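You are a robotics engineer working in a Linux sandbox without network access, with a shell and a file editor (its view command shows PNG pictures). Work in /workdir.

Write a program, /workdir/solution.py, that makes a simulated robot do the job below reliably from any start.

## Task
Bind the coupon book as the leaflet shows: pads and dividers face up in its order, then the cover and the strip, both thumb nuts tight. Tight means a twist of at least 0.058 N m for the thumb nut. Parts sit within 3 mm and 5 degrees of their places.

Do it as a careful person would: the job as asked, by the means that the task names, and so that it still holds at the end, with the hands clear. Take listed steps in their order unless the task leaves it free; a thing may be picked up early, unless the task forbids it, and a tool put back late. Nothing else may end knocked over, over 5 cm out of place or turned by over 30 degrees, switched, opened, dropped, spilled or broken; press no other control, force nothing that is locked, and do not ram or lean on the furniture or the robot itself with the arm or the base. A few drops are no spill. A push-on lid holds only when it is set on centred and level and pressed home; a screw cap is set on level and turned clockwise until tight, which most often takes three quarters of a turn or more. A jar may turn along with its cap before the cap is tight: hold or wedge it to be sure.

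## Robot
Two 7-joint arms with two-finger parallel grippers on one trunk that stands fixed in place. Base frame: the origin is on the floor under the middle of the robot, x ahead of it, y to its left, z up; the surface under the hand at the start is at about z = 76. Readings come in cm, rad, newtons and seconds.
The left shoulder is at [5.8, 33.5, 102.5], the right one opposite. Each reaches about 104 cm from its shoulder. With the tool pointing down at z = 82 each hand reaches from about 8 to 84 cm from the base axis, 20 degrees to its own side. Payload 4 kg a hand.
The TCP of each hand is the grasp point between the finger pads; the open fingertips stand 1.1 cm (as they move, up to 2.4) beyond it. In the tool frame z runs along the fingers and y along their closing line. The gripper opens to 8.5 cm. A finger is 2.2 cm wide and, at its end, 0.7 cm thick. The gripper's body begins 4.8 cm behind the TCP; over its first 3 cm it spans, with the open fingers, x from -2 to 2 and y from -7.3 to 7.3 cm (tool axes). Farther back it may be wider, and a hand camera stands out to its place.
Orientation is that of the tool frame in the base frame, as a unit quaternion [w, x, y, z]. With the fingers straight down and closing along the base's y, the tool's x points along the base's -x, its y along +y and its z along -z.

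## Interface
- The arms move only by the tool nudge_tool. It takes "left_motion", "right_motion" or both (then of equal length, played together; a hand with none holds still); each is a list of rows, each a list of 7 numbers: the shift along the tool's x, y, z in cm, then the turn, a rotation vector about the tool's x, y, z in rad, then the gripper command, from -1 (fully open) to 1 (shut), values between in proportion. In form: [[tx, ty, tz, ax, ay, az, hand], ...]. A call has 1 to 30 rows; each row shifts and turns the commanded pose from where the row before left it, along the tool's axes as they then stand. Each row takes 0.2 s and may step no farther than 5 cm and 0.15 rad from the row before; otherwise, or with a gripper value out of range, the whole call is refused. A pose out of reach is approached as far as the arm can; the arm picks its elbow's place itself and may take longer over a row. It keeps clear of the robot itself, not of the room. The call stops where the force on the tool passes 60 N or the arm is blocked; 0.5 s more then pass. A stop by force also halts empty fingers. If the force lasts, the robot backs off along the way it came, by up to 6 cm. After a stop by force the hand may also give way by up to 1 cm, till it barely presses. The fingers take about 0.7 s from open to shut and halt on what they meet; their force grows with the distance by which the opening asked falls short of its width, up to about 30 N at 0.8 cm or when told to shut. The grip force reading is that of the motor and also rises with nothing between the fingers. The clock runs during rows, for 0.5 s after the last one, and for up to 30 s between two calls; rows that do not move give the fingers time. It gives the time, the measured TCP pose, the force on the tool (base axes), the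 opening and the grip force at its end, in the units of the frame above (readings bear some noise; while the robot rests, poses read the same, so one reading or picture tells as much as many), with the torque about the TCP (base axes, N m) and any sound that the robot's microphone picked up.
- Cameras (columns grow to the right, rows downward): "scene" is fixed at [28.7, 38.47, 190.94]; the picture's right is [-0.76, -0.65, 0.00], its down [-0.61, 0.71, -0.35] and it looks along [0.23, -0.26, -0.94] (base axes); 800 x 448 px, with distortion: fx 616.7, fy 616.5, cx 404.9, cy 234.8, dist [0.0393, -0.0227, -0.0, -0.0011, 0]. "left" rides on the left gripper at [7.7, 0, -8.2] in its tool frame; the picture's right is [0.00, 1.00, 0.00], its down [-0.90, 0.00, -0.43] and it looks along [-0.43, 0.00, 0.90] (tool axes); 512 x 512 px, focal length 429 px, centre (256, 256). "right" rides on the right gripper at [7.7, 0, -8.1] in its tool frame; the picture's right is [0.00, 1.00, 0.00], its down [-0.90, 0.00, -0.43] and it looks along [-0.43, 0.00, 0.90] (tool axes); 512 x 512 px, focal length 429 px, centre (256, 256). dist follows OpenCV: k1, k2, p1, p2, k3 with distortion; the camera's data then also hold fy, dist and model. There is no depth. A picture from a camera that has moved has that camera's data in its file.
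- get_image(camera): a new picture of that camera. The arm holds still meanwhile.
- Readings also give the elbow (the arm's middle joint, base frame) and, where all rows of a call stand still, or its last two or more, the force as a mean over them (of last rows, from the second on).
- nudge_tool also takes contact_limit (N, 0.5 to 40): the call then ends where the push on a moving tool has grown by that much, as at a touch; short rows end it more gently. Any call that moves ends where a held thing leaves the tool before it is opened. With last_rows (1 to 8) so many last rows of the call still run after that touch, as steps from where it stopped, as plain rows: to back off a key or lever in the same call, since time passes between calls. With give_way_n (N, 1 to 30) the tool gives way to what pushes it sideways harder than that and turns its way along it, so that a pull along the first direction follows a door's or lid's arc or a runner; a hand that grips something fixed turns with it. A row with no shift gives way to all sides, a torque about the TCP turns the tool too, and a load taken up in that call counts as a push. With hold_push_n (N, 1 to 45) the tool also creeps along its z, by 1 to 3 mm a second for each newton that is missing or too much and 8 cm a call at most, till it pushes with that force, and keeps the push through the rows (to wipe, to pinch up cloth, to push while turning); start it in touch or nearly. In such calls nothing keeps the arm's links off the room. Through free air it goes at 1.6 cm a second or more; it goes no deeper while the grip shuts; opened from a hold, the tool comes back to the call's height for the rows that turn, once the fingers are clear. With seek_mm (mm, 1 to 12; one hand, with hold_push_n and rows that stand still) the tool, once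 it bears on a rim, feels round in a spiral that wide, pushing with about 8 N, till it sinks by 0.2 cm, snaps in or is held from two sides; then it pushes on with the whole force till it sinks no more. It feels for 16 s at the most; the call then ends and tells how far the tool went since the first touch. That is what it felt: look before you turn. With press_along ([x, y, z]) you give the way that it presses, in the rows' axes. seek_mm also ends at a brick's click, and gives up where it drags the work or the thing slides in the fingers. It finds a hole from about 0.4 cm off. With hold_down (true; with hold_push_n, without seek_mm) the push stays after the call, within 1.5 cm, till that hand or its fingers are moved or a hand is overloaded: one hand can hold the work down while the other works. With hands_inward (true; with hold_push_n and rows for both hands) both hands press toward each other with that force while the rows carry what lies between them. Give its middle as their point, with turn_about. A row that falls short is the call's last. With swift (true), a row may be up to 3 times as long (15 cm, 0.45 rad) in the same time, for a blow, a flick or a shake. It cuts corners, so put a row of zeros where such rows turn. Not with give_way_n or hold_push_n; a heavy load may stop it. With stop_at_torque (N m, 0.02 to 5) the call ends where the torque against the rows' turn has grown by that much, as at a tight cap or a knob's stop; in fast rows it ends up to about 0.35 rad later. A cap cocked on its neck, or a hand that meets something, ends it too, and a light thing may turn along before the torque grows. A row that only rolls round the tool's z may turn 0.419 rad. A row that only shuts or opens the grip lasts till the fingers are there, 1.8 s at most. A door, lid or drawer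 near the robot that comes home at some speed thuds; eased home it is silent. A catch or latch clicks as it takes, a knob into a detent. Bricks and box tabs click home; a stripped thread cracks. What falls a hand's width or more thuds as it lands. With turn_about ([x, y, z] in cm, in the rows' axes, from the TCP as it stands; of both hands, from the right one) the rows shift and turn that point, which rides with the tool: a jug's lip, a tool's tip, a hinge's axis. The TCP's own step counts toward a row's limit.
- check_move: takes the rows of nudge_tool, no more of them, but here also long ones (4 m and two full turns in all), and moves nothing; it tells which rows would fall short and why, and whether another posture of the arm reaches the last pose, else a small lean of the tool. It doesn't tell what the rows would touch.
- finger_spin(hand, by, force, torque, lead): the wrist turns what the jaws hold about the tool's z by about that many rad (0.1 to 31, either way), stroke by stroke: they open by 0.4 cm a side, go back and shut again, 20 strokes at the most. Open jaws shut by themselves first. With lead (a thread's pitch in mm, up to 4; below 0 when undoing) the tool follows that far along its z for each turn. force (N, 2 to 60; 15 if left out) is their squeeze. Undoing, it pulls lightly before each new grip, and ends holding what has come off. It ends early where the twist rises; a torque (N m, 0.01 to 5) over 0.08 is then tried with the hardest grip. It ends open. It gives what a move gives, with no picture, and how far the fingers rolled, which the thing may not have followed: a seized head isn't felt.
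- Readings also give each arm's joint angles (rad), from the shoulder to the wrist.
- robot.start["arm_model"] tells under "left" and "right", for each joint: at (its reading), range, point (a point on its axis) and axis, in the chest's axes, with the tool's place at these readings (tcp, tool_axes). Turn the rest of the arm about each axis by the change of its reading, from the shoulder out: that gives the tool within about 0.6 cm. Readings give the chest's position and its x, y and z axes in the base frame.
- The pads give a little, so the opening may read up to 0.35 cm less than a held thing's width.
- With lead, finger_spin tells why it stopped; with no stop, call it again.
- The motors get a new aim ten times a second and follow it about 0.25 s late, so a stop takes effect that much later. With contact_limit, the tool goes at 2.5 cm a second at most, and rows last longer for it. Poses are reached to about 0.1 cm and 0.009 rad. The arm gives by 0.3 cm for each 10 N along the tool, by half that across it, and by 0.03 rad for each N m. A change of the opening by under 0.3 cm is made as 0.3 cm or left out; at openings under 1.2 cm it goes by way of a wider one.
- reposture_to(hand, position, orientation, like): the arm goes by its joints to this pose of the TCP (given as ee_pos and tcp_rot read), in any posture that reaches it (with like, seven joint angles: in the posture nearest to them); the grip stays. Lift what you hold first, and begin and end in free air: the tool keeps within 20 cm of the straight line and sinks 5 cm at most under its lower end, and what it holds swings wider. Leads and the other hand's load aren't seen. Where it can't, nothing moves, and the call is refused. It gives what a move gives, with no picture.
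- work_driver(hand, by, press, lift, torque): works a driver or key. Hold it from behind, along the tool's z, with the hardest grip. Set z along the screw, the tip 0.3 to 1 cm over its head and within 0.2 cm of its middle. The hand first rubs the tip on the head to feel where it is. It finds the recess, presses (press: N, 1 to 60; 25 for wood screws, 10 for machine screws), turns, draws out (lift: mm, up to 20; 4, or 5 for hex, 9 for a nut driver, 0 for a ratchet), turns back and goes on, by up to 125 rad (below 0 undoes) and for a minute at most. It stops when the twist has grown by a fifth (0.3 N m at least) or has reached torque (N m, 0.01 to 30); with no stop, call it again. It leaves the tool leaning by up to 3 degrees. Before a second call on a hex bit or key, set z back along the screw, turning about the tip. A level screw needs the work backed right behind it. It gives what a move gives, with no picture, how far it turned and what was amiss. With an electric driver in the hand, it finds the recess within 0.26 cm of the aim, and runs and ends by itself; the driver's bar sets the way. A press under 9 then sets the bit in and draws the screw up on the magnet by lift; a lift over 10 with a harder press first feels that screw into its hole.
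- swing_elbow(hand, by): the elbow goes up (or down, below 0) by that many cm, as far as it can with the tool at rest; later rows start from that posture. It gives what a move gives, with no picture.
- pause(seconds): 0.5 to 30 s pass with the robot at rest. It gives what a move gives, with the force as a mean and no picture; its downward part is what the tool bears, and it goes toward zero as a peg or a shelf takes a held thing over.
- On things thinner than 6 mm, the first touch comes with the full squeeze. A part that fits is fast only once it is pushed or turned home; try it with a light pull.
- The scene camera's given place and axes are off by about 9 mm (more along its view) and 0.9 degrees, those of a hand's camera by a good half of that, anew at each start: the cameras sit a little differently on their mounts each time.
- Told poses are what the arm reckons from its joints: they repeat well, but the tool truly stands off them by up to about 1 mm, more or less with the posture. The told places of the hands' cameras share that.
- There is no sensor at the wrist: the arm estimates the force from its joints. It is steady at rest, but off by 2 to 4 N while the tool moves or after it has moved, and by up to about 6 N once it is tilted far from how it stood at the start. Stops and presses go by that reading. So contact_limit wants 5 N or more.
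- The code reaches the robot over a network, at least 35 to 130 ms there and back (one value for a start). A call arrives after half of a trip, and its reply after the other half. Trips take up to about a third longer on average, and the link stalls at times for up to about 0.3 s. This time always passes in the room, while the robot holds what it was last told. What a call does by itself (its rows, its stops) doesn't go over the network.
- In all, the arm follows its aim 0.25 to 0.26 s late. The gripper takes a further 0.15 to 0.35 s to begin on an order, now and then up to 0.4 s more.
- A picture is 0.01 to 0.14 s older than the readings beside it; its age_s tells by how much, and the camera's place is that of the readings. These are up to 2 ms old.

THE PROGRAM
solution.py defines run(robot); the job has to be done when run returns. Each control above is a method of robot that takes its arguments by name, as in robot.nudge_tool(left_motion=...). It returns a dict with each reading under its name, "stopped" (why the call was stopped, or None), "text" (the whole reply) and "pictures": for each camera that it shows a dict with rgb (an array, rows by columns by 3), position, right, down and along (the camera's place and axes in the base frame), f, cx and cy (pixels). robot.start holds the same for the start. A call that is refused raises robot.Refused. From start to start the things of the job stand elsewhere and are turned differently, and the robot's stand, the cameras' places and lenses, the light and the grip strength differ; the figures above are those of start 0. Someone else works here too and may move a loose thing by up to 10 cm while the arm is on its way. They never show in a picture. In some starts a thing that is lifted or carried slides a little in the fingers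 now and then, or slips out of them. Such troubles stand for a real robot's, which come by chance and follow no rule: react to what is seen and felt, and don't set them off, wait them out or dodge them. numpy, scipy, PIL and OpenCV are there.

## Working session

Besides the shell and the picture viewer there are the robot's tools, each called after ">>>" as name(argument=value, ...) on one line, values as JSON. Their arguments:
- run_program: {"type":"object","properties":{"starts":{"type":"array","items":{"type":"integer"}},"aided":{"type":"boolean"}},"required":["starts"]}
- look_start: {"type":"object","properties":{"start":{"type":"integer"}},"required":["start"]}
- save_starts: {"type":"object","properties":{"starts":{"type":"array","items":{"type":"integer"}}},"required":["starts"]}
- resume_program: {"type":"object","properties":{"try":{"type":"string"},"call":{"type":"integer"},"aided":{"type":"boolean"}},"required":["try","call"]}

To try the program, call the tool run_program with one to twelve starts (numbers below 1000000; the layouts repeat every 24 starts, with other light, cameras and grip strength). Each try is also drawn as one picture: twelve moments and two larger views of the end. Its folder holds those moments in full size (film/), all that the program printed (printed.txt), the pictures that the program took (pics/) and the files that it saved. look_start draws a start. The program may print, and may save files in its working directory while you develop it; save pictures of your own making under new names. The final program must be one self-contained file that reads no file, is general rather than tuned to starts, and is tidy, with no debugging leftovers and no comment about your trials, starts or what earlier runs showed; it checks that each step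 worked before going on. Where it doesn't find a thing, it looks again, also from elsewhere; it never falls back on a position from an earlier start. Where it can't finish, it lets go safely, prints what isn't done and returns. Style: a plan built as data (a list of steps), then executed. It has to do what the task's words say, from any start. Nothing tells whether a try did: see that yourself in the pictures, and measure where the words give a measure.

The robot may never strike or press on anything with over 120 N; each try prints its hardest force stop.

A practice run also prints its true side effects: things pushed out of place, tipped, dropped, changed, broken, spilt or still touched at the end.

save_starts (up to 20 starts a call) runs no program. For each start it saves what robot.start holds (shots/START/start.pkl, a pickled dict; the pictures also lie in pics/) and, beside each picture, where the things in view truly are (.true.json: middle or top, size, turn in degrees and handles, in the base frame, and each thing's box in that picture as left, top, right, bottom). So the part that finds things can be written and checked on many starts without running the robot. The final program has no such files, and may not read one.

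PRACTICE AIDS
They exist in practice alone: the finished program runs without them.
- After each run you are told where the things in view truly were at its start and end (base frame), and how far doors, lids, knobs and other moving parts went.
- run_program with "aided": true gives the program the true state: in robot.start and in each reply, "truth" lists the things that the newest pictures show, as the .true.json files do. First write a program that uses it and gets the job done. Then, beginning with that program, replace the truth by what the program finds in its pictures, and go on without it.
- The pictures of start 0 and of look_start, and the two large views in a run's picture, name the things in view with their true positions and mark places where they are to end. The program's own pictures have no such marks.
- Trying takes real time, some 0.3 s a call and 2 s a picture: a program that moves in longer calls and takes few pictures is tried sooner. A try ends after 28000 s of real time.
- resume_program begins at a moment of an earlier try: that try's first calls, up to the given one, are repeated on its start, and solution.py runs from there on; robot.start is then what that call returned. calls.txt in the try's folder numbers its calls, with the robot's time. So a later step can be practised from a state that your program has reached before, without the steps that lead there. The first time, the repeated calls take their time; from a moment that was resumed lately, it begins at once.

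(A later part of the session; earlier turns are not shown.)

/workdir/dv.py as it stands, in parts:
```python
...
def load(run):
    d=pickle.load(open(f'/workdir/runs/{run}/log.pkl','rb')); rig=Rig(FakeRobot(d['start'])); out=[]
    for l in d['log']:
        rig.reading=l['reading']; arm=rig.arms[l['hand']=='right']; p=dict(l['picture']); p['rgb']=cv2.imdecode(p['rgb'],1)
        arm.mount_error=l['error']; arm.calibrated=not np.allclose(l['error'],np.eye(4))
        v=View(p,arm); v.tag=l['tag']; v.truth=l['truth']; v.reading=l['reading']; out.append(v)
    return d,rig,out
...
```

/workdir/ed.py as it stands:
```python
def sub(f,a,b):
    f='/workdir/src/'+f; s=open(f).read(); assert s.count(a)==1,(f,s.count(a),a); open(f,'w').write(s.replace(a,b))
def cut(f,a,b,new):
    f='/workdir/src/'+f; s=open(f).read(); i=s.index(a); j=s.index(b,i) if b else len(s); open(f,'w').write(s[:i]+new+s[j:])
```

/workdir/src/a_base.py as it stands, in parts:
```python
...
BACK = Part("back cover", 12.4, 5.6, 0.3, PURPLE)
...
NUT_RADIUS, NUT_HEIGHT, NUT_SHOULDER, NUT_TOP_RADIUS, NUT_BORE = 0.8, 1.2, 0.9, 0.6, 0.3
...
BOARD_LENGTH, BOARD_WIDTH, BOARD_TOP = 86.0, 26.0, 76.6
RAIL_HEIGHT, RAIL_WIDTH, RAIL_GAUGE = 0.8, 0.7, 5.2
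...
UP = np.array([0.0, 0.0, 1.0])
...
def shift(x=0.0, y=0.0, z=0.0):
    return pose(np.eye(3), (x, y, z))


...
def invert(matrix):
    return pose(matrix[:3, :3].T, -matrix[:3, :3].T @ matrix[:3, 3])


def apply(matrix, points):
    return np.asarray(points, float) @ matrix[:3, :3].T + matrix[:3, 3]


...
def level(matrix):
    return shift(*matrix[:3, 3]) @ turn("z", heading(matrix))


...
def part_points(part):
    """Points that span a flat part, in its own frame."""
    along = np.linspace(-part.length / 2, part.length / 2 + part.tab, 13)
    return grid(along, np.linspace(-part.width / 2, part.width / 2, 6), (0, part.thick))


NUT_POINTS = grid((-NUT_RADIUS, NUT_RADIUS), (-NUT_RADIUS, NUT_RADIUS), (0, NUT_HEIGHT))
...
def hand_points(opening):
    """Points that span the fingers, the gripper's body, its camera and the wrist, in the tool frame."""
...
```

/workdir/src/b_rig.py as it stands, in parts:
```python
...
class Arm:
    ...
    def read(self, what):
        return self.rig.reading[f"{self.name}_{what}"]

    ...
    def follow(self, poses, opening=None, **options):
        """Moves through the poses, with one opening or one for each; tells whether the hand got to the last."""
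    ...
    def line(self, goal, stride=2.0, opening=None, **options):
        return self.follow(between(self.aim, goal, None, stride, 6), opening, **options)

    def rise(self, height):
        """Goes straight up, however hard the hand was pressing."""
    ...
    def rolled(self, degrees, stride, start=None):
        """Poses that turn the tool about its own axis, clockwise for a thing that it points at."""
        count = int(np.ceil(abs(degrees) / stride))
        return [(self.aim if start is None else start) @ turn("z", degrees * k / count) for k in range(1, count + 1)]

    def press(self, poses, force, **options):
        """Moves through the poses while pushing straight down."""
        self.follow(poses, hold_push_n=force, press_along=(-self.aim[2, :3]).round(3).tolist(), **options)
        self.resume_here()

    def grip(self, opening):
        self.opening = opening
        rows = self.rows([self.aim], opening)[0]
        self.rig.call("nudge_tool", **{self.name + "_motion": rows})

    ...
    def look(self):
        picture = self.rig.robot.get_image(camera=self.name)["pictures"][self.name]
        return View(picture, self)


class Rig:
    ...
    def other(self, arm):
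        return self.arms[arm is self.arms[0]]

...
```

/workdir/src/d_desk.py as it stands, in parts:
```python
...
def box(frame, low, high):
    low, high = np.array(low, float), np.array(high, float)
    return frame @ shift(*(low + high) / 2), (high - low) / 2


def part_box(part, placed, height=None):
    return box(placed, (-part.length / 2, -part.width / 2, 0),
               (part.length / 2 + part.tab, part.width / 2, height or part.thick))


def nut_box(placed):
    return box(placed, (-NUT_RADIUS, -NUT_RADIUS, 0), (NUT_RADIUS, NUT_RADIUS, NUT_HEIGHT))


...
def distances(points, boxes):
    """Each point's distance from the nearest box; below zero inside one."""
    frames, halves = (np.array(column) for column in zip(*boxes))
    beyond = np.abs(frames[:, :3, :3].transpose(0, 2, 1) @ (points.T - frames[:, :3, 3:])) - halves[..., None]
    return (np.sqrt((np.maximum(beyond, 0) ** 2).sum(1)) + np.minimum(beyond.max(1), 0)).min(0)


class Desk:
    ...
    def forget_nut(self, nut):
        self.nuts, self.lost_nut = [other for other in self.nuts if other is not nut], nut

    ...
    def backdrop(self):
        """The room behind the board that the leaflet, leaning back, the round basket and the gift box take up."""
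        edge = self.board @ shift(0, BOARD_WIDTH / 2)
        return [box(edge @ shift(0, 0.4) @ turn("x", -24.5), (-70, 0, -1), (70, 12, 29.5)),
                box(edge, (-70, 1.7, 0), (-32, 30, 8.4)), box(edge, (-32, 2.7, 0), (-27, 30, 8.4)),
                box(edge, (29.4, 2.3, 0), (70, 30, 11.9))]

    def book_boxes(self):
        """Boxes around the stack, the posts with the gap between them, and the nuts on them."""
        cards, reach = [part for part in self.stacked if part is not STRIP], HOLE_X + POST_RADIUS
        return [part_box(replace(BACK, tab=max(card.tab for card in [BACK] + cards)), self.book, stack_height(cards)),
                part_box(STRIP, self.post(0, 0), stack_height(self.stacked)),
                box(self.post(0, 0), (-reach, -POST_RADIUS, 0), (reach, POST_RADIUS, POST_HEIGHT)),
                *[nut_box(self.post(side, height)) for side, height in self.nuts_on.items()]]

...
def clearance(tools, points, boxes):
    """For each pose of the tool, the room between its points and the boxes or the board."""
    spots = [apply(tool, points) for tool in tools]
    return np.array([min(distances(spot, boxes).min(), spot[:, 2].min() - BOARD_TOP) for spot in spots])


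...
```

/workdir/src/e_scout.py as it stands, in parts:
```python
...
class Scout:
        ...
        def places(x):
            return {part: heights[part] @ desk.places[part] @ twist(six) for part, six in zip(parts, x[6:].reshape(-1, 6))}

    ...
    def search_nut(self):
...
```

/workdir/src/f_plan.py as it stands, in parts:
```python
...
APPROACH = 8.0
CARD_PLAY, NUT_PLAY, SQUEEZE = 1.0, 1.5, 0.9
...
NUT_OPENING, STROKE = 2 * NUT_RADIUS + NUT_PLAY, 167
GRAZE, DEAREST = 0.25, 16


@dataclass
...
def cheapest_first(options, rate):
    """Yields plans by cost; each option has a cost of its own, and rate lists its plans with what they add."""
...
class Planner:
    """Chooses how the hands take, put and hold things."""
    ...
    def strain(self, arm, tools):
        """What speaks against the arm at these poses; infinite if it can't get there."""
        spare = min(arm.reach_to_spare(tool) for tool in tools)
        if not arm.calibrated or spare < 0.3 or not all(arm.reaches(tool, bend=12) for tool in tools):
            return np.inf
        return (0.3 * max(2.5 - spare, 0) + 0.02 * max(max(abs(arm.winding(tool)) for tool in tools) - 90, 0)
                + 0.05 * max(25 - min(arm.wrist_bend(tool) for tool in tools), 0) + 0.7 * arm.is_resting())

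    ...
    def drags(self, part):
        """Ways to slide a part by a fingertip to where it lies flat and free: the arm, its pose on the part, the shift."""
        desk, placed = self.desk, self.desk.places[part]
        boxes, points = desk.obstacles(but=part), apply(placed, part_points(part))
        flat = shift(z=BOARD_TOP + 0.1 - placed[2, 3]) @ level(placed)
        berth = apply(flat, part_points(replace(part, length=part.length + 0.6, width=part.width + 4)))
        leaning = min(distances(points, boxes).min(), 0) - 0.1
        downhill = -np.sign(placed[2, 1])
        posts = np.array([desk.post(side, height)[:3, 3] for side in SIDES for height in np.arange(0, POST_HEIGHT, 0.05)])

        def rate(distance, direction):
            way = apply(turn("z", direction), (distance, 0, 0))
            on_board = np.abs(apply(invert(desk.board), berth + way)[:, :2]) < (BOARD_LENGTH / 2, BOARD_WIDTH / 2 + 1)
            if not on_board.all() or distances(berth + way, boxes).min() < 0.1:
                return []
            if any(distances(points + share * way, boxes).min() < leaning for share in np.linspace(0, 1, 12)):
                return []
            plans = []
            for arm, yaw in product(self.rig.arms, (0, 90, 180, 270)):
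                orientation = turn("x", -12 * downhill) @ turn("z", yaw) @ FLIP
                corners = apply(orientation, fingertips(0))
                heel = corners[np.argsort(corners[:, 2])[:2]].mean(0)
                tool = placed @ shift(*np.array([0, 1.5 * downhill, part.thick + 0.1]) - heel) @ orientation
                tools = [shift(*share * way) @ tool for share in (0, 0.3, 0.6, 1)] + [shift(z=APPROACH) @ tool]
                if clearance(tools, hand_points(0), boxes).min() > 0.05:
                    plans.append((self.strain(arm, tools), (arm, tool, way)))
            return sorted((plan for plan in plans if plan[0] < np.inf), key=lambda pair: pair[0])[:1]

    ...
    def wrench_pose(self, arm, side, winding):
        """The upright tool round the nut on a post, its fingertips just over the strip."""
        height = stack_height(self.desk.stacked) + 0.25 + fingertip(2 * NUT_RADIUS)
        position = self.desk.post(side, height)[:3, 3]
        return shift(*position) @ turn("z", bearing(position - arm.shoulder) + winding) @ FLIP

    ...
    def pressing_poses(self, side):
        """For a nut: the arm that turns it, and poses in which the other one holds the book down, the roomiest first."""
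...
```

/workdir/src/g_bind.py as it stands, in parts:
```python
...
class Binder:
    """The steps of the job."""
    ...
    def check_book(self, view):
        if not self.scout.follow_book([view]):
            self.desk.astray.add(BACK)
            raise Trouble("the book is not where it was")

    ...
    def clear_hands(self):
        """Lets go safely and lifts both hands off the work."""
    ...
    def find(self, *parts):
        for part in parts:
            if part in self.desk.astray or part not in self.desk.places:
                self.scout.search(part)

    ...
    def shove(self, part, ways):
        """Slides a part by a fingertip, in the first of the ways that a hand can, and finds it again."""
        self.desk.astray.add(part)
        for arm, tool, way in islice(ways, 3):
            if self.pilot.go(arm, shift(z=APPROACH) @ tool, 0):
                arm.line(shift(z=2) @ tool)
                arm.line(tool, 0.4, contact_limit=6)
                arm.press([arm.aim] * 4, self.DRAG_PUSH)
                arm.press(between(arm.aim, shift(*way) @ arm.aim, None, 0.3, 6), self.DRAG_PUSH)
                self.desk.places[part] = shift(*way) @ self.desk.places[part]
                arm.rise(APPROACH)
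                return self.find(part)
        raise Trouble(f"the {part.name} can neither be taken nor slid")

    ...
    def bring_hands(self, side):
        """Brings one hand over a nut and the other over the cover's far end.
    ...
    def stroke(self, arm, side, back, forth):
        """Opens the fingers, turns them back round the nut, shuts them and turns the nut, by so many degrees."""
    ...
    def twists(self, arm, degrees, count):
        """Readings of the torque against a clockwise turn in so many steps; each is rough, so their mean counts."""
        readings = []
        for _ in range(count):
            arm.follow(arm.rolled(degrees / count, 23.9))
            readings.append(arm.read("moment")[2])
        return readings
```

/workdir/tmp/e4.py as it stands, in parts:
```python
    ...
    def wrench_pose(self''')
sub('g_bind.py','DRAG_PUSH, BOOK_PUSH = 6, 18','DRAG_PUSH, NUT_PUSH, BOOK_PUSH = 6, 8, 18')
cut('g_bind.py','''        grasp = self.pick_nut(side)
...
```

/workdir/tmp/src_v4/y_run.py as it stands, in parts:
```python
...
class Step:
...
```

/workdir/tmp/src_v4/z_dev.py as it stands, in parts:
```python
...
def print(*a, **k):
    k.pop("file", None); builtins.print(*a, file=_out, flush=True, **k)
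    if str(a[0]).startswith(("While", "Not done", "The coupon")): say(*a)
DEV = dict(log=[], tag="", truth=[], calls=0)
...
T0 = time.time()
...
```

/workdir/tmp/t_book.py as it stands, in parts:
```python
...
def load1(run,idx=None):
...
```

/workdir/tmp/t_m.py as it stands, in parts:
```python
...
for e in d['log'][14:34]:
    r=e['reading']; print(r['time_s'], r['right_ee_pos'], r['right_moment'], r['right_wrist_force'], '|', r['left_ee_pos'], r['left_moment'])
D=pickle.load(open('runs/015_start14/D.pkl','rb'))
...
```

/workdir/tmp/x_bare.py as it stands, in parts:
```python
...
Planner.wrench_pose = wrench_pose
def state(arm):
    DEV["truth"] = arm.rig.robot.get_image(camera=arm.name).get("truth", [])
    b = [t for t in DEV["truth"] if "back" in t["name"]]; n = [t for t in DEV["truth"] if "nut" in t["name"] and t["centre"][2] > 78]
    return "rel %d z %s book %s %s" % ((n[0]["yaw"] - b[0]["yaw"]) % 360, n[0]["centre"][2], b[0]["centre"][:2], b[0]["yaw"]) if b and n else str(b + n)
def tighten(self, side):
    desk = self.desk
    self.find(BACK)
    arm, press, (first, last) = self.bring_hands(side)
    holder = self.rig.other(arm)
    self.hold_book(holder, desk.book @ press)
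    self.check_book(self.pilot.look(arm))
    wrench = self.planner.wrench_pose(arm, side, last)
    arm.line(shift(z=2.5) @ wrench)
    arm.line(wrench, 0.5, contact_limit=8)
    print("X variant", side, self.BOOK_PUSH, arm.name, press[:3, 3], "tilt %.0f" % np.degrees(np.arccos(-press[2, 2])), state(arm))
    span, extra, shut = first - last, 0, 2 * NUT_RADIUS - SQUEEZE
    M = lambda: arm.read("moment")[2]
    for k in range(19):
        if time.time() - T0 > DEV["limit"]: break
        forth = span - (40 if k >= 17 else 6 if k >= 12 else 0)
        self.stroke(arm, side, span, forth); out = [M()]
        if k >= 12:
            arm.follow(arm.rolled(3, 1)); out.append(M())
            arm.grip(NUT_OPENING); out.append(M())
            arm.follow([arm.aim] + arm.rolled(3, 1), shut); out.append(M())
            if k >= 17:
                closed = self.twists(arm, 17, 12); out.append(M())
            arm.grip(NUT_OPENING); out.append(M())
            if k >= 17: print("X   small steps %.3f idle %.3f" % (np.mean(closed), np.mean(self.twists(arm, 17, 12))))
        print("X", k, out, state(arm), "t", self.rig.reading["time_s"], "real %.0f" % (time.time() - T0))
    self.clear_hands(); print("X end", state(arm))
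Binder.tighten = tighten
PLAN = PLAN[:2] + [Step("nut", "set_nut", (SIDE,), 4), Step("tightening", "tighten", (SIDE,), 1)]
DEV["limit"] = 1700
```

```bash
cd /workdir; cat tmp/t_sp2.py; cat tmp/t_book.py; ls runs | tail -30 | tr '\n' ' '; grep -n "NUT_\|TIGHT" src/a_base.py
```

```text
__name__='x'; exec(open('/workdir/tmp/t_book.py').read())
import time, inspect, textwrap
src=open('/workdir/src/f_plan.py').read(); src=textwrap.dedent(src[src.index('    def pressing_poses'):])
src=src.replace('def pressing_poses(self, side):','def pp(self, side, spots, lift=0):').replace("    spots = [(-5 * side, -1.6), (-2 * side, -2.0), (0, -2.1), (1.2 * side, -2.1), (5.5 * side, -2.2)]\n","").replace('top + 0.4','top + 0.4 + lift').replace("(turner, tool))]","(turner, tool, spot, azimuth, tilt, round(hands_apart,1), round(arms_apart,1), round(cost,1)))]")
exec(src)
for s in (16,22,9,5,0,4,19):
    d,rig,get=load1(f'031_start{s}')
    i=[k for k,e in enumerate(d['log']) if e['tag'].startswith('tight')][0]
    v,desk,S=get(i)
    for a in rig.arms: a.calibrated=True
    P=Planner(rig,desk)
    print('start',s,desk.book[:2,3])
    for side in (-1,1):
        out=[]
        for spot in [(-2*side,0.2),(-2*side,-0.8),(0,0.2),(0,-0.8),(-3*side,0),(-4*side,-0.3),(1*side,-1.5),(3*side,-2.0)]:
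            o=next(pp(P,side,[spot]),None)
            out.append(f"{spot}:"+("-" if o is None else f"{o[0].name[0]} az{o[3]} t{o[4]} h{o[5]} a{o[6]} c{o[7]}"))
        print('  ',side,' | '.join(out))
exec(open('/workdir/dv.py').read())
def state(d,i,desk=None):
    S=pickle.loads(d['log'][i]['state']); desk=Desk(); P={p.name:p for p in PARTS}
    desk.board,desk.rails,desk.nuts,desk.nuts_on=S['board'],S['rails'],S['nuts'],S['nuts_on']; desk.stacked=LAYERS[:S['stacked']]; desk.places={P[n]:v for n,v in S['places'].items()}; return desk,S
def load1(run,idx=None):
    d=pickle.load(open(f'/workdir/runs/{run}/log.pkl','rb')); rig=Rig(FakeRobot(d['start']))
    def get(i):
        l=d['log'][i]; rig.reading=l['reading']; arm=rig.arms[l['hand']=='right']; p=dict(l['picture']); p['rgb']=cv2.imdecode(p['rgb'],1)
        arm.mount_error=l['error']; arm.calibrated=not np.allclose(l['error'],np.eye(4))
        v=View(p,arm); v.tag=l['tag']; v.truth=l['truth']; desk,S=state(d,i)
        if desk.board is not None: v.balance(desk.board)
        return v,desk,S
    return d,rig,get
if __name__=='__main__':
    ims=[]
    for run,i in (('025_start2',61),('025_start14',76),('025_start0',71),('025_start6',66),('025_start4',35),('025_start14',75)):
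        d,rig,get=load1(run); v,desk,S=get(i); f=fit(desk.shape(BACK),desk.book,[v],ON_BOARD,NARROW); print(f.support)
        ims.append(draw(v,[(desk.shape(BACK),f.pose,(0,255,0))]))
    sheet(ims,3)
029_start13 029_start15 029_start16 029_start17 029_start20 029_start22 029_start5 029_start8 030_start1 030_start10 031_start0 031_start13 031_start16 031_start17 031_start18 031_start19 031_start21 031_start22 031_start4 031_start5 031_start8 031_start9 032_start13 032_start16 032_start18 032_start21 032_start22 032_start5 032_start8 032_start9 58:NUT_RADIUS, NUT_HEIGHT, NUT_SHOULDER, NUT_TOP_RADIUS, NUT_BORE = 0.8, 1.2, 0.9, 0.6, 0.3
59:NUT_ENTRY, NUT_PITCH, TIGHT_TWIST = POST_HEIGHT - 0.4, 0.08, 0.058
156:NUT_POINTS = grid((-NUT_RADIUS, NUT_RADIUS), (-NUT_RADIUS, NUT_RADIUS), (0, NUT_HEIGHT))
157:NUT_BEVEL = (NUT_HEIGHT - NUT_SHOULDER, NUT_RADIUS - NUT_TOP_RADIUS)
159:ON_FOOT, ON_SIDE, ON_BEVEL, ON_TOP = NUT_TILTS = (0, 90, 90 + round(bearing(NUT_BEVEL)), 180)
164:    tilted = turn("y", tilt) @ shift(z=-NUT_HEIGHT / 2)
165:    profile = [(NUT_RADIUS, 0, 0), (NUT_RADIUS, 0, NUT_SHOULDER), (NUT_TOP_RADIUS, 0, NUT_HEIGHT)]
170:    return min(NUT_TILTS, key=lambda tilt: abs(slope(nut) - tilt))
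```

```bash
cd /workdir; sed -n 1,110p src/d_desk.py; cat tmp/t_17.py; grep -n "def " src/e_scout.py
```

```text
# ---------------------------------------------------------------- the desk

def box(frame, low, high):
    low, high = np.array(low, float), np.array(high, float)
    return frame @ shift(*(low + high) / 2), (high - low) / 2


def part_box(part, placed, height=None):
    return box(placed, (-part.length / 2, -part.width / 2, 0),
               (part.length / 2 + part.tab, part.width / 2, height or part.thick))


def nut_box(placed):
    return box(placed, (-NUT_RADIUS, -NUT_RADIUS, 0), (NUT_RADIUS, NUT_RADIUS, NUT_HEIGHT))


def hand_boxes(tool, opening):
    """Boxes around the fingers, the gripper's body, the wrist and the camera."""
    slices = finger_slices(opening)
    fingers = [box(tool, (-thick, -outer, back), (thick, outer, front))
               for front, (back, thick, _, outer) in zip(slices[:, 0], slices[1:])]
    return fingers + [box(tool, (-4.4, -4.4, -35), (4.4, 4.4, -7.5)), box(tool, (0, -3.5, -11), (10, 3.5, -7.5))]


def distances(points, boxes):
    """Each point's distance from the nearest box; below zero inside one."""
    frames, halves = (np.array(column) for column in zip(*boxes))
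    beyond = np.abs(frames[:, :3, :3].transpose(0, 2, 1) @ (points.T - frames[:, :3, 3:])) - halves[..., None]
    return (np.sqrt((np.maximum(beyond, 0) ** 2).sum(1)) + np.minimum(beyond.max(1), 0)).min(0)


class Desk:
    """Where the things are, as last seen."""

    def __init__(self):
        self.board = None
        self.places = {}
        self.rails = []
        self.nuts = []
        self.stacked = []
        self.nuts_on = {}
        self.lost_nut = None
        self.astray = set()

    @property
    def book(self):
        return self.places[BACK]

    def seat(self, part):
        """Where the next layer is to lie."""
        return self.book @ shift(0, BACK.hole_y - part.hole_y, stack_height(self.stacked))

    def shape(self, part):
        return book_shape(self.stacked, list(self.nuts_on.items())) if part is BACK else part_shape(part)

    def face(self, part):
        """The card that shows from above where a part lies, and its height over the part's underside."""
        cards = [card for card in self.stacked if card is not STRIP]
        if part is not BACK or not cards:
            return part, 0.0
        return replace(COVER, spine=BRASS) if STRIP in self.stacked else cards[-1], stack_height(cards[:-1])

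    def is_seated(self, part):
        error = invert(self.seat(part)) @ self.places[part]
        return np.abs(error[:2, 3]).max() < 0.3 and error[2, 3] < 0.35 and slope(error) < 4.5 and abs(heading(error)) < 3

    def is_threaded(self, part):
        """Whether both of the part's holes lie round the posts."""
        off = np.array([apply(invert(self.post(side, 0)) @ self.places[part], (side * HOLE_X, part.hole_y, 0)) for side in SIDES])
        return np.abs(off[:, :2]).max() < 0.35 and off[:, 2].max() < POST_HEIGHT - 0.1

    def owner(self, point, margin=0.0):
        """The part that lies under this point, if any."""
        for part, placed in self.places.items():
            x, y, _ = apply(invert(placed), point)
            if abs(x - part.tab / 2) < (part.length + part.tab) / 2 + margin and abs(y) < part.width / 2 + margin:
                return part
        return None

    def forget_nut(self, nut):
        self.nuts, self.lost_nut = [other for other in self.nuts if other is not nut], nut

    def post(self, side, height):
        """The frame on a post's axis at this height over the board."""
        return self.book @ shift(side * HOLE_X, BACK.hole_y, height)

    def backdrop(self):
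        """The room behind the board that the leaflet, leaning back, the round basket and the gift box take up."""
        edge = self.board @ shift(0, BOARD_WIDTH / 2)
        return [box(edge @ shift(0, 0.4) @ turn("x", -24.5), (-70, 0, -1), (70, 12, 29.5)),
                box(edge, (-70, 1.7, 0), (-32, 30, 8.4)), box(edge, (-32, 2.7, 0), (-27, 30, 8.4)),
                box(edge, (29.4, 2.3, 0), (70, 30, 11.9))]

    def book_boxes(self):
        """Boxes around the stack, the posts with the gap between them, and the nuts on them."""
        cards, reach = [part for part in self.stacked if part is not STRIP], HOLE_X + POST_RADIUS
        return [part_box(replace(BACK, tab=max(card.tab for card in [BACK] + cards)), self.book, stack_height(cards)),
                part_box(STRIP, self.post(0, 0), stack_height(self.stacked)),
                box(self.post(0, 0), (-reach, -POST_RADIUS, 0), (reach, POST_RADIUS, POST_HEIGHT)),
                *[nut_box(self.post(side, height)) for side, height in self.nuts_on.items()]]

    def obstacles(self, but=None):
        """Boxes around all that stands on the desk, but for one part or nut."""
        rail = np.array([RAIL_WIDTH, BOARD_WIDTH, 0]) / 2
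        return (self.backdrop() + (self.book_boxes() if BACK in self.places else [])
                + [box(frame, -rail, rail + RAIL_HEIGHT * UP) for frame in self.rails]
                + [part_box(part, placed) for part, placed in self.places.items() if part is not BACK and part is not but]
                + [nut_box(nut) for nut in self.nuts if nut is not but])
__name__='x'; exec(open('/workdir/tmp/t_book.py').read())
d,rig,get=load1('031_start17'); v,desk,S=get(46)
for a in rig.arms: a.calibrated=True
P=Planner(rig,desk); part=LAYERS[7]; B=invert(desk.book)
print((B@desk.places[part]).round(2),[ (B@n)[:3,3].round(1) for n in desk.nuts])
def show():
    import time; t=time.time()
    print('drags',[(a.name,(B[:3,:3]@w).round(1)) for a,tl,w in islice(P.drags(part),3)],'grasps',[(g.arm.name) for g in islice(P.card_grasps(part),2)], round(time.time()-t,1))
show(); nuts=desk.nuts; desk.nuts=[]; show()
11:    def __init__(self, rig, desk, pilot):
14:    def find_board(self):
29:    def watcher(self, targets):
33:    def sweep(self, spin=0):
39:    def survey(self):
55:    def sort_cards(self, views, depths):
73:    def straighten_board(self, views):
79:    def note_rails(self):
88:    def spot(self, part, placed, views, radius, leeway):
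99:    def settle(self, part, views):
108:    def calibrate(self, arm, views=()):
124:    def adjust(self, arm, views, radius, depths, height_leeway):
135:        def places(x):
138:        def misses(x):
152:    def levels(self, *heights):
156:    def slopes(self, part):
167:    def recognise(self, part, views, planes, leeway):
189:    def glances(self, last):
198:    def search(self, part):
211:    def follow_book(self, views):
215:        def fitted(start, reaches):
230:    def nuts_in(self, views, tilts=NUT_TILTS):
251:    def nut_again(self, last, view):
257:    def nut_on_post(self, side, view):
264:    def search_nut(self):
273:def apart(nut, other):
277:def nearest_rest(height):
282:def laid_flat(shape, found, views):
289:def card_pose(part, options, view):
291:    def cost(placed):
```

```bash
cd /workdir; sed -n '/def search(/,$p' src/e_scout.py
```

```text
    def search(self, part):
        desk = self.desk
        top = stack_height(desk.stacked)
        planes = self.levels(0)
        if part is not BACK:
            planes += self.levels(RAIL_HEIGHT, 1.6, (top + POST_HEIGHT) / 2, top) + self.slopes(part)
        for views in self.glances(desk.places.get(part)):
            if self.recognise(part, views, planes, ON_BOARD if part is BACK else FREE):
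                desk.astray.discard(part)
                self.follow_book(views)
                return
        raise Trouble(f"the {part.name} is nowhere to be seen")

    def follow_book(self, views):
        """Fits the book anew; tells whether it is still about where it was."""
        shape, book = self.desk.shape(BACK), self.desk.book

        def fitted(start, reaches):
            placed = fit(shape, start, views, ON_BOARD, reaches).pose
            whole, ends = (judge(edges, placed, views, HOLE_PLAY) for edges in (shape, lambda eye: crosswise(shape(eye))))
            return Fit(placed, min(whole.support, ends.support + 0.1), min(whole.in_sight, ends.in_sight))

        found = fitted(book, NARROW)
        if found.support < 0.8:
            steps = (0, 0.6, -0.6, 1.2, -1.2)
            other = surest([fitted(book @ shift(x, y), WIDE[1:]) for x, y in product(steps, steps)])
            found = other if other.good(found.support + 0.1, 0.2) else found
        sure = found.good(0.62 if gap(found.pose, book)[0] < 0.3 else 0.78, 0.2)
        if sure:
            self.desk.places[BACK] = found.pose
        return sure

    def nuts_in(self, views, tilts=NUT_TILTS):
        """The loose nuts in these views, the surest first."""
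        desk, spots, nuts = self.desk, [], []
        for view in views:
            found = find_brass_spots(view, desk.board, BOARD_LENGTH, BOARD_WIDTH)
            spots += [(spot, view) for spot in found if desk.owner(spot[:3, 3], 0.4) is None][:6]
            if STRIP in desk.stacked:
                panel = desk.book @ shift(0, PANEL_Y - 0.3, stack_height(desk.stacked[:-1]))
                found = find_brass_spots(view, panel, PANEL.length + 4, PANEL.width + 4)
                spots += [(spot, view) for spot in found if abs((invert(panel) @ spot)[1, 3]) < PANEL.width / 2][:2]
        wanted = len(SIDES) - len(desk.nuts_on)
        for aside in ((0, 0), (0.6, 0), (-0.6, 0), (0, 0.6), (0, -0.6)):
            fits = [found for spot, view in spots for found in nut_fits(spot @ shift(*aside), [view], tilts) if found.good(0.55)]
            fits = [fit_nut(found.pose, views, NARROW[1:]) for found in fits]
            for merit, found in sorted(((nut_merit(found, views), found) for found in fits), key=lambda pair: -pair[0]):
                if found.good(0.75 if rolls(found.pose) else 0.65) and merit > 0.3 and all(apart(found.pose, nut) for nut in nuts):
                    nuts.append(found.pose)
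            if len(nuts) >= (wanted if desk.lost_nut is None else 1):
                break
        return nuts[:wanted]

    def nut_again(self, last, view):
        """The pose of a nut that was last seen about here, or None."""
        fits = [found for found in nut_fits(footing(last), [view]) if found.good(0.6)]
        best = max(fits, key=lambda found: nut_merit(found, [view]) + 0.25 * (gap(found.pose, last)[1] < 25), default=None)
        return best and best.pose

    def nut_on_post(self, side, view):
        """The height of the foot of a nut that sits on this post, or None."""
        top = stack_height(self.desk.stacked)
        best = surest(fit(nut_shape, self.desk.post(side, height), [view], ON_POST, NARROW[1:]) for height in (top, NUT_ENTRY))
        height = best.pose[2, 3] - BOARD_TOP
        return height if best.good(0.5, 0.4) and top - 0.3 < height < NUT_ENTRY + 0.25 else None

    def search_nut(self):
        for views in self.glances(self.desk.lost_nut):
            found = self.nuts_in(views)
            if found:
                self.desk.nuts = found + [nut for nut in self.desk.nuts if all(apart(nut, new) for new in found)]
                return
        raise Trouble("a thumb nut is nowhere to be seen")


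def apart(nut, other):
    return gap(footing(nut), footing(other))[0] > 1.4 * NUT_RADIUS


def nearest_rest(height):
    """The board's top or the rails', whichever is nearer."""
    return BOARD_TOP + RAIL_HEIGHT * (height > BOARD_TOP + RAIL_HEIGHT / 2)


def laid_flat(shape, found, views):
    """A fit's pose, flat on the board or the rails if that explains the views about as well."""
    drop = found.pose[2, 3] - nearest_rest(found.pose[2, 3])
    flat = fit(shape, shift(z=-drop) @ level(found.pose), views, ON_BOARD, NARROW)
    return flat.pose if abs(drop) < 0.25 and slope(found.pose) < 8 and flat.support > found.support - 0.1 else found.pose


def card_pose(part, options, view):
    """Of the ways round that the part may lie in an outline, the one that fits best, and how badly it does."""
    def cost(placed):
        evidence = judge(part_shape(part), placed, [view]).support if part is BACK else hole_contrast(part, placed, [view])
        return discord(part, placed, [view]) + 0.2 * (1 - min(evidence, 1))
    return min(((cost(placed), placed) for placed in options), key=lambda option: option[0])
```

```bash
cd /workdir; cp -r src tmp/src_v5; cat > tmp/e1.py <<'EOF'
from ed import *
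cut('d_desk.py','    def obstacles(self, but=None):','                + [nut_box(nut) for nut in self.nuts if nut is not but])','''    def fixtures(self, but=None):
        """Boxes around all that stands on the desk, but for one part and the loose nuts."""
        rail = np.array([RAIL_WIDTH, BOARD_WIDTH, 0]) / 2
        return (self.backdrop() + (self.book_boxes() if BACK in self.places else [])
                + [box(frame, -rail, rail + RAIL_HEIGHT * UP) for frame in self.rails]
                + [part_box(part, placed) for part, placed in self.places.items() if part is not BACK and part is not but])

    def obstacles(self, but=None):
        """Boxes around all that stands on the desk, but for one part or nut."""
        return self.fixtures(but) + [nut_box(nut) for nut in self.nuts if nut is not but]

    def nuts_in_way(self, part, way):
        """The loose nuts that a part would push along if it slid so far."""
        boxes = [part_box(part, shift(*share * way) @ self.places[part]) for share in np.linspace(0, 1, 12)]
        return [nut for nut in self.nuts if distances(apply(nut, NUT_POINTS), boxes).min() < 0.5]
@@''')
EOF
cat ed.py; PYTHONPATH=. python tmp/e1.py; sed -n '/def fixtures/,/^def clearance/p' src/d_desk.py
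```

```text
def sub(f,a,b):
    f='/workdir/src/'+f; s=open(f).read(); assert s.count(a)==1,(f,s.count(a),a); open(f,'w').write(s.replace(a,b))
def cut(f,a,b,new):
    f='/workdir/src/'+f; s=open(f).read(); i=s.index(a); j=s.index(b,i) if b else len(s); open(f,'w').write(s[:i]+new+s[j:])
    def fixtures(self, but=None):
        """Boxes around all that stands on the desk, but for one part and the loose nuts."""
        rail = np.array([RAIL_WIDTH, BOARD_WIDTH, 0]) / 2
        return (self.backdrop() + (self.book_boxes() if BACK in self.places else [])
                + [box(frame, -rail, rail + RAIL_HEIGHT * UP) for frame in self.rails]
                + [part_box(part, placed) for part, placed in self.places.items() if part is not BACK and part is not but])

    def obstacles(self, but=None):
        """Boxes around all that stands on the desk, but for one part or nut."""
        return self.fixtures(but) + [nut_box(nut) for nut in self.nuts if nut is not but]

    def nuts_in_way(self, part, way):
        """The loose nuts that a part would push along if it slid so far."""
        boxes = [part_box(part, shift(*share * way) @ self.places[part]) for share in np.linspace(0, 1, 12)]
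        return [nut for nut in self.nuts if distances(apply(nut, NUT_POINTS), boxes).min() < 0.5]
@@                + [nut_box(nut) for nut in self.nuts if nut is not but])


# ---------------------------------------------------------------- moving about

def clearance(tools, points, boxes):
```

```bash
cd /workdir; cat > tmp/e2.py <<'EOF'
from ed import *
sub('d_desk.py','''@@                + [nut_box(nut) for nut in self.nuts if nut is not but])
''','')
sub('f_plan.py','''        boxes, points = desk.obstacles(but=part), apply(placed, part_points(part))
''','''        boxes, points = desk.fixtures(but=part), apply(placed, part_points(part))
''')
sub('f_plan.py','''        berth = apply(flat, part_points(replace(part, length=part.length + 0.6, width=part.width + 4)))
''','''        room = apply(flat, part_points(replace(part, length=part.length + 0.6, width=part.width + 4)))
''')
sub('f_plan.py','''            on_board = np.abs(apply(invert(desk.board), berth + way)[:, :2]) < (BOARD_LENGTH / 2, BOARD_WIDTH / 2 + 1)
            if not on_board.all() or distances(berth + way, boxes).min() < 0.1:
                return []
''','''            pushed = desk.nuts_in_way(part, way)
            berth = np.vstack([room] + [apply(level(nut), 2 * NUT_POINTS) for nut in pushed]) + way
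            on_board = np.abs(apply(invert(desk.board), berth)[:, :2]) < (BOARD_LENGTH / 2, BOARD_WIDTH / 2 + 1)
            if not on_board.all() or distances(berth, boxes).min() < 0.1:
                return []
''')
sub('f_plan.py','''                if clearance(tools, hand_points(0), boxes).min() > 0.05:
                    plans.append((self.strain(arm, tools), (arm, tool, way)))
''','''                if clearance(tools, hand_points(0), desk.obstacles(but=part)).min() > 0.05:
                    plans.append((self.strain(arm, tools) + 12 * len(pushed), (arm, tool, way)))
''')
sub('g_bind.py','''        self.desk.astray.add(part)
        for arm, tool, way in islice(ways, 3):
''','''        desk = self.desk
        desk.astray.add(part)
        for arm, tool, way in islice(ways, 3):
''')
sub('g_bind.py','''                self.desk.places[part] = shift(*way) @ self.desk.places[part]
                arm.rise(APPROACH)
                return self.find(part)
''','''                pushed = desk.nuts_in_way(part, way)
                desk.places[part] = shift(*way) @ desk.places[part]
                arm.rise(APPROACH)
                self.find(part)
                for nut in pushed:
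                    desk.forget_nut(nut)
                    self.scout.search_nut()
                return
''')
sub('g_bind.py','''        """Slides a part by a fingertip, in the first of the ways that a hand can, and finds it again."""
''','''        """Slides a part by a fingertip, in the first of the ways that a hand can; finds it and what it pushed again."""
''')
EOF
PYTHONPATH=. python tmp/e2.py; ./mk.sh; cat dv.py | head -20; python tmp/t_17.py; sed -n '/def glances/,/def search(/p' src/e_scout.py
```

```text
2202 solution.py
def cls(P): return NUT_TILTS.index(tilt_of(P))
import pickle,json,glob,sys,time,types,numpy as np
np.set_printoptions(precision=2,suppress=True,linewidth=200)
exec(''.join(open(f).read() for f in sorted(glob.glob('/workdir/src/[a-y]_*.py'))))
class FakeRobot:
    def __init__(s,start): s.start=start
def start_views(st):
    rig=Rig(FakeRobot(st)); return rig,[View(st['pictures']['scene'])]+[View(st['pictures'][a.name],a) for a in rig.arms]
def draw(view,items,scale=1):
    im=np.clip(view.image,0,255).astype('u1')[:,:,::-1].copy(); im[view.clear==0]//=2
    im=cv2.resize(im,None,fx=scale,fy=scale,interpolation=cv2.INTER_CUBIC)
    for shape,P,col in items:
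        e=shape(apply(invert(P),view.camera[:3,3]))
        for p in view.project(apply(P,e[:,:3])): cv2.circle(im,tuple((((p+.5)*scale-.5)*16).astype(int).tolist()),14,col,-1,cv2.LINE_AA,4)
    return im
def sheet(ims,cols,s=1):
    ims=[cv2.resize(i,None,fx=s,fy=s,interpolation=cv2.INTER_AREA) if s!=1 else i for i in ims]
    H=max(i.shape[0] for i in ims);W=max(i.shape[1] for i in ims); out=np.zeros((H*-(-len(ims)//cols),W*cols,3),'u1')
    for k,i in enumerate(ims): out[k//cols*H:k//cols*H+i.shape[0],k%cols*W:k%cols*W+i.shape[1]]=i
    cv2.imwrite('/workdir/tmp/a.png',out)
[[ 1.    0.04 -0.03  2.57]
 [-0.05  0.73 -0.68 -4.41]
 [-0.    0.68  0.73  1.79]
 [ 0.    0.    0.    1.  ]] [array([-2.2, -7. ,  0. ]), array([ 30.1, -16.3,   0. ])]
drags [('right', array([-2.3, -3.9, -0. ])), ('right', array([-1.2, -4.3, -0. ])), ('right', array([-0.1, -4.5, -0. ]))] grasps [] 1.5
drags [('right', array([-2.3, -3.9, -0. ])), ('right', array([-1.2, -4.3, -0. ])), ('right', array([-0.1, -4.5, -0. ]))] grasps [] 1.3
    def glances(self, last):
        """Pairs of views from two sides: round the last place of a thing first, then all over the board."""
        board = self.desk.board
        spots = [(*apply(invert(board), last[:3, 3])[:2], 0)] if last is not None else []
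        for target in apply(board, spots + [(x, 0, 0) for x in sorted(self.SWEEP, key=abs)]):
            arm = self.watcher(target)
            ahead = bearing(target - arm.shoulder)
            yield [self.pilot.look_at(arm, target, distance, ahead + spin, tilt) for distance, spin, tilt in ((33, 80, 25), (27, 10, 0))]

    def search(self, part):
```

```bash
cd /workdir; grep -h "^X [0-9]* " runs/032_start16/dev.txt | sed 's/.*\] //' | sed -n '1,4p'; grep -n "^==\|   real" runs/031_start16/dev.txt | tail -14 | cut -c1-110; grep "stroke\|twists" runs/031_start16/dev.txt | head -4 | cut -c1-200; ls runs/029_start16; nproc
```

```text
149:== laying the pink pad on the posts t 317.5
164:   real 79 s
165:== laying the front cover on the posts t 341.8
180:   real 107 s
181:== laying the binding strip on the posts t 361.8
197:   real 89 s
198:== setting on the left thumb nut t 385.2
212:   real 166 s
213:== setting on the right thumb nut t 408.0
227:   real 161 s
228:== tightening the left thumb nut t 431.4
281:   real 4595 s
284:== tightening the right thumb nut t 777.9
333:   real 4281 s
   twists mean 0.033 sd 0.071 0.1 [46.48, 45.21, 89.79] [-0.6, -1.1, -0.6] real 1876
   stroke -84 [46.57, 45.57, 83.84] [-0.8  0.7 -0.8  1.9  0.7  0.9  0.9] nut 4.96 18.7 M 0.04 17.2 [42.75, 34.41, 82.26] t 490.2 real 2114
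   stroke -84 [46.64, 45.57, 83.87] [-0.8  0.7 -0.8  1.9  0.7  0.9  0.9] nut 4.93 15.7 M -0.09 18.0 [42.78, 34.43, 82.26] t 496.3 real 2247
   stroke -84 [46.71, 45.62, 83.89] [-0.8  0.7 -0.8  1.9  0.7  0.9  0.9] nut 4.89 18.9 M 0.09 18.5 [42.83, 34.45, 82.26] t 502.2 real 2393
calls.txt
dev.txt
film
film.png
log.pkl
pics
printed.txt
solution.py
2
```

```bash
cd /workdir; grep -h "real" runs/032_start16/dev.txt | sed 's/.* t / t /' | head -12 | tr '\n' ';'; echo; sed -n 228,245p runs/031_start16/dev.txt | cut -c1-170
```

```text
   real 270 s;   real 71 s;   real 59 s;   real 54 s;
== tightening the left thumb nut t 431.4
   [pic 65 bring_hands t445.5]
   book True support 0.77 sight 0.94 moved [0.03 0.  ] -0.03  vs truth [-0.07 -0.03 -0.  ] yaw -0.4 tilt 0.0/0
   twists mean 0.033 sd 0.071 0.1 [46.48, 45.21, 89.79] [-0.6, -1.1, -0.6] real 1876
   pressed right [42.65, 34.24, 82.27] [-2.1, -7.7, 18.5]
   [pic 66 tighten t480.8]
   book True support 0.76 sight 0.98 moved [-0.1   0.04] 0.11  vs truth [-0.07  0.   -0.  ] yaw -0.3 tilt 0.0/0
   stroke -84 [46.57, 45.57, 83.84] [-0.8  0.7 -0.8  1.9  0.7  0.9  0.9] nut 4.96 18.7 M 0.04 17.2 [42.75, 34.41, 82.26] t 490.2 real 2114
   stroke -84 [46.64, 45.57, 83.87] [-0.8  0.7 -0.8  1.9  0.7  0.9  0.9] nut 4.93 15.7 M -0.09 18.0 [42.78, 34.43, 82.26] t 496.3 real 2247
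   stroke -84 [46.71, 45.62, 83.89] [-0.8  0.7 -0.8  1.9  0.7  0.9  0.9] nut 4.89 18.9 M 0.09 18.5 [42.83, 34.45, 82.26] t 502.2 real 2393
   stroke -84 [46.56, 45.6, 83.81] [-0.8  0.7 -0.8  1.9  0.7  0.9  0.8] nut 4.85 19.1 M 0.08 18.2 [42.8, 34.5, 82.31] t 508.6 real 2555
   stroke -84 [46.7, 45.68, 83.88] [-0.9  0.7 -0.9  1.9  0.7  0.9  0.8] nut 4.81 16.2 M -0.12 18.0 [42.84, 34.48, 82.31] t 515.4 real 2675
   stroke -84 [46.62, 45.61, 83.93] [-0.9  0.7 -0.9  1.9  0.7  0.9  0.8] nut 4.78 18.9 M -0.09 17.8 [42.83, 34.5, 82.3] t 522.2 real 2805
   stroke -84 [46.61, 45.66, 83.9] [-0.9  0.8 -0.9  1.9  0.8  0.9  0.8] nut 4.74 18.9 M -0.1 18.5 [42.84, 34.49, 82.3] t 528.8 real 2967
   stroke -84 [46.63, 45.64, 83.9] [-0.9  0.8 -0.9  1.9  0.8  0.9  0.8] nut 4.70 16.4 M -0.09 18.1 [42.85, 34.5, 82.3] t 535.6 real 3119
   stroke -84 [46.63, 45.63, 83.91] [-0.9  0.8 -0.9  1.9  0.8  0.9  0.8] nut 4.67 18.7 M -0.09 18.9 [42.85, 34.49, 82.31] t 542.6 real 3293
   stroke -84 [46.62, 45.62, 83.9] [-0.9  0.8 -0.9  1.9  0.8  0.9  0.8] nut 4.63 18.7 M 0.05 18.5 [42.85, 34.51, 82.32] t 549.2 real 3419
   stroke -84 [46.61, 45.68, 83.84] [-0.9  0.8 -0.9  1.9  0.8  0.9  0.8] nut 4.59 18.6 M 0.03 18.3 [42.85, 34.53, 82.32] t 555.8 real 3552
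```

```bash
cd /workdir; cat > tmp/e3.py <<'EOF'
from ed import *
sub('f_plan.py','''        spots = [(-5 * side, -1.6), (-2 * side, -2.0), (0, -2.1), (1.2 * side, -2.1), (5.5 * side, -2.2)]
        options = product(swept, spots, range(0, 360, 15), (45, 55, 63, 70), (90, -90))
        return cheapest_first([(0, option) for option in options], rate)
''','''        return cheapest_first([(cost, (turner, (x * side, y), *lean)) for turner in swept for cost, (x, y) in PRESSING_SPOTS
                               for lean in product(range(0, 360, 15), (45, 55, 63, 70), (90, -90))], rate)
''')
sub('f_plan.py','''GRAZE, DEAREST = 0.25, 16
''','''GRAZE, DEAREST = 0.25, 16
PRESSING_SPOTS = [(0, (-2, -0.8)), (0, (5.5, -2.2)), (0, (-5, -1.6))]
''')
EOF
PYTHONPATH=. python tmp/e3.py
python - <<'EOF'
import pickle
V={16:(1,(5.5,-2.2),18,35),8:(1,(5.5,-2.2),6,30),22:(1,(5.5,-2.2),30,6),9:(-1,(-2,-0.8),30,6),13:(-1,(-2,-0.8),6,30),18:(-1,(-2,-0.8),18,35),5:(-1,(-5,-1.6),6,18),0:(1,(-2,-0.8),18,35),4:(1,(-2,0.2),30,6),19:(-1,(-2,0.2),18,35),21:(-1,(-2,0.2),6,30),17:(-1,(-2,-0.8),12,30)}
T={}
for s,v in V.items():
    st=pickle.load(open(f'/workdir/runs/031_start{s}/log.pkl','rb'))['start']
    T[tuple(st['left_ee_pos']+st['right_ee_pos']) if isinstance(st['left_ee_pos'],list) else tuple(list(st['left_ee_pos'])+list(st['right_ee_pos']))]=(s,)+v
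print(len(T))
open('/workdir/tmp/x_e2.py','w').write('VARIANTS = '+repr(T)+'''
def state(arm):
    DEV["truth"] = arm.rig.robot.get_image(camera=arm.name).get("truth", [])
    b = [t for t in DEV["truth"] if "back" in t["name"]]; n = sorted([t for t in DEV["truth"] if "nut" in t["name"] and t["centre"][2] > 78], key=lambda t: np.linalg.norm(np.array(t["centre"]) - arm.tool[:3, 3]))
    s = [t for t in DEV["truth"] if "strip" in t["name"]]
    h = arm.rig.other(arm)
    tail = " hold z %.2f F %.0f t %.0f real %.0f" % (h.read("ee_pos")[2], h.read("wrist_force")[2], arm.rig.reading["time_s"], time.time() - T0)
    if s: tail = " strip z %s tilt %s" % (s[0]["centre"][2], s[0]["tilt"]) + tail
    if not n: return None, "no nut" + tail
    if b: DEV["byaw"] = b[0]["yaw"]
    rel = (n[0]["yaw"] - DEV.get("byaw", 0)) % 360
    return rel, "rel %d z %s book %s" % (rel, n[0]["centre"][2], (b[0]["centre"][:2], b[0]["yaw"]) if b else None) + tail
def tighten(self, side):
    desk = self.desk
    self.find(BACK)
    arm, press, (first, last) = self.bring_hands(side)
    holder = self.rig.other(arm)
    print("X before", state(arm)[1])
    self.hold_book(holder, desk.book @ press)
    self.check_book(self.pilot.look(arm))
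    wrench = self.planner.wrench_pose(arm, side, last)
    arm.line(shift(z=2.5) @ wrench)
    arm.line(wrench, 0.5, contact_limit=8)
    rel, text = state(arm)
    print("X variant", DEV["variant"], arm.name, press[:3, 3], "tilt %.0f" % np.degrees(np.arccos(-press[2, 2])), "span", first - last, text)
    span, total = first - last, [0, rel]
    def go(tag, forth=span):
        self.stroke(arm, side, span, forth)
        rel, text = state(arm)
        d = None if rel is None or total[1] is None else (total[1] - rel + 60) % 360 - 60
        total[:] = total[0] + (d or 0), rel
        print("X", tag, "d", d, "total", total[0], text)
        return d
    for k in range(20):
        d = go("A%d" % k)
        if k > 10 and d is not None and d < 25: break
    self.stroke(arm, side, span, 0)
    closed = self.twists(arm, 14, 10); arm.grip(NUT_OPENING); idle = self.twists(arm, 14, 10)
    print("X twist closed %.3f idle %.3f" % (np.mean(closed), np.mean(idle)), closed, idle, state(arm)[1])
    arm.follow(arm.rolled(span - 28, 23.9))
    holder.press([holder.aim] * 10, DEV["variant"][4], hold_down=True)
    print("X push2", state(arm)[1])
    for k in range(4):
        d = go("B%d" % k)
        if d is not None and d < 25: break
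    arm.grip(NUT_OPENING)
    holder.rise(2.0)
    print("X free", state(arm)[1])
    arm.follow(arm.rolled(-40, 23.9)); arm.grip(2 * NUT_RADIUS - SQUEEZE); arm.follow(arm.rolled(12, 4)); arm.grip(NUT_OPENING)
    print("X free turned", state(arm)[1])
    self.clear_hands(); print("X end", state(arm)[1])
Binder.tighten = tighten
def hold_book(self, arm, tool):
    arm.line(shift(z=1) @ tool)
    arm.line(tool, 0.5, contact_limit=8)
    arm.press([arm.aim] * 10, self.BOOK_PUSH, hold_down=True)
    print("X holder dz %.2f" % (arm.tool[2, 3] - tool[2, 3]))
Binder.hold_book = hold_book
_run2 = run
def run(robot):
    global PLAN, PRESSING_SPOTS
    key = np.array(list(robot.start["left_ee_pos"]) + list(robot.start["right_ee_pos"]))
    v = DEV["variant"] = min(VARIANTS.items(), key=lambda kv: np.abs(key - kv[0]).sum())[1]
    PRESSING_SPOTS = [(0, v[2]), (60, (-2, -0.8)), (90, (5.5, -2.2)), (120, (-5, -1.6))]
    Binder.BOOK_PUSH = v[3]
    PLAN = PLAN[:15] + [Step("tightening", "tighten", (v[1],), 1)]
    _run2(robot)
DEV["limit"] = 6300
''')
EOF
./mk.sh tmp/x_e2.py; cat > tmp/t_sp3.py <<'EOF'
__name__='x'; exec(open('/workdir/tmp/t_book.py').read())
import time
for s,side,spot in ((16,1,(5.5,-2.2)),(9,-1,(-2,-0.8)),(5,-1,(-5,-1.6)),(0,1,(-2,-0.8)),(21,-1,(-2,0.2))):
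    d,rig,get=load1(f'031_start{s}')
    i=[k for k,e in enumerate(d['log']) if e['tag'].startswith('tight')][0]
    v,desk,S=get(i)
    for a in rig.arms: a.calibrated=True
    PRESSING_SPOTS = [(0, spot), (60, (-2, -0.8)), (90, (5.5, -2.2)), (120, (-5, -1.6))]
    t=time.time(); print(s,[(a.name,(invert(desk.book)@T)[:3,3].round(1)) for a,T in islice(Planner(rig,desk).pressing_poses(side),2)],time.time()-t)
EOF
python tmp/t_sp3.py
```

```text
12
2378 solution.py
16 [('left', array([ 7. , -3.7,  6. ])), ('left', array([ 7. , -3.7,  6. ]))] 0.0963747501373291
9 [('left', array([ 3.8, -1.8,  6. ])), ('left', array([ 3.8, -1.8,  6. ]))] 0.08685636520385742
5 [('left', array([ 6.8, -2.1,  6.3])), ('left', array([ 6.6, -2.5,  6.3]))] 0.10012602806091309
0 [('right', array([-3.8, -1.8,  6. ])), ('right', array([-3.5, -2.3,  6. ]))] 0.21797728538513184
21 [('left', array([ 3.6, -0.7,  6.3])), ('left', array([ 3.3, -1.1,  6.3]))] 0.07423210144042969
```

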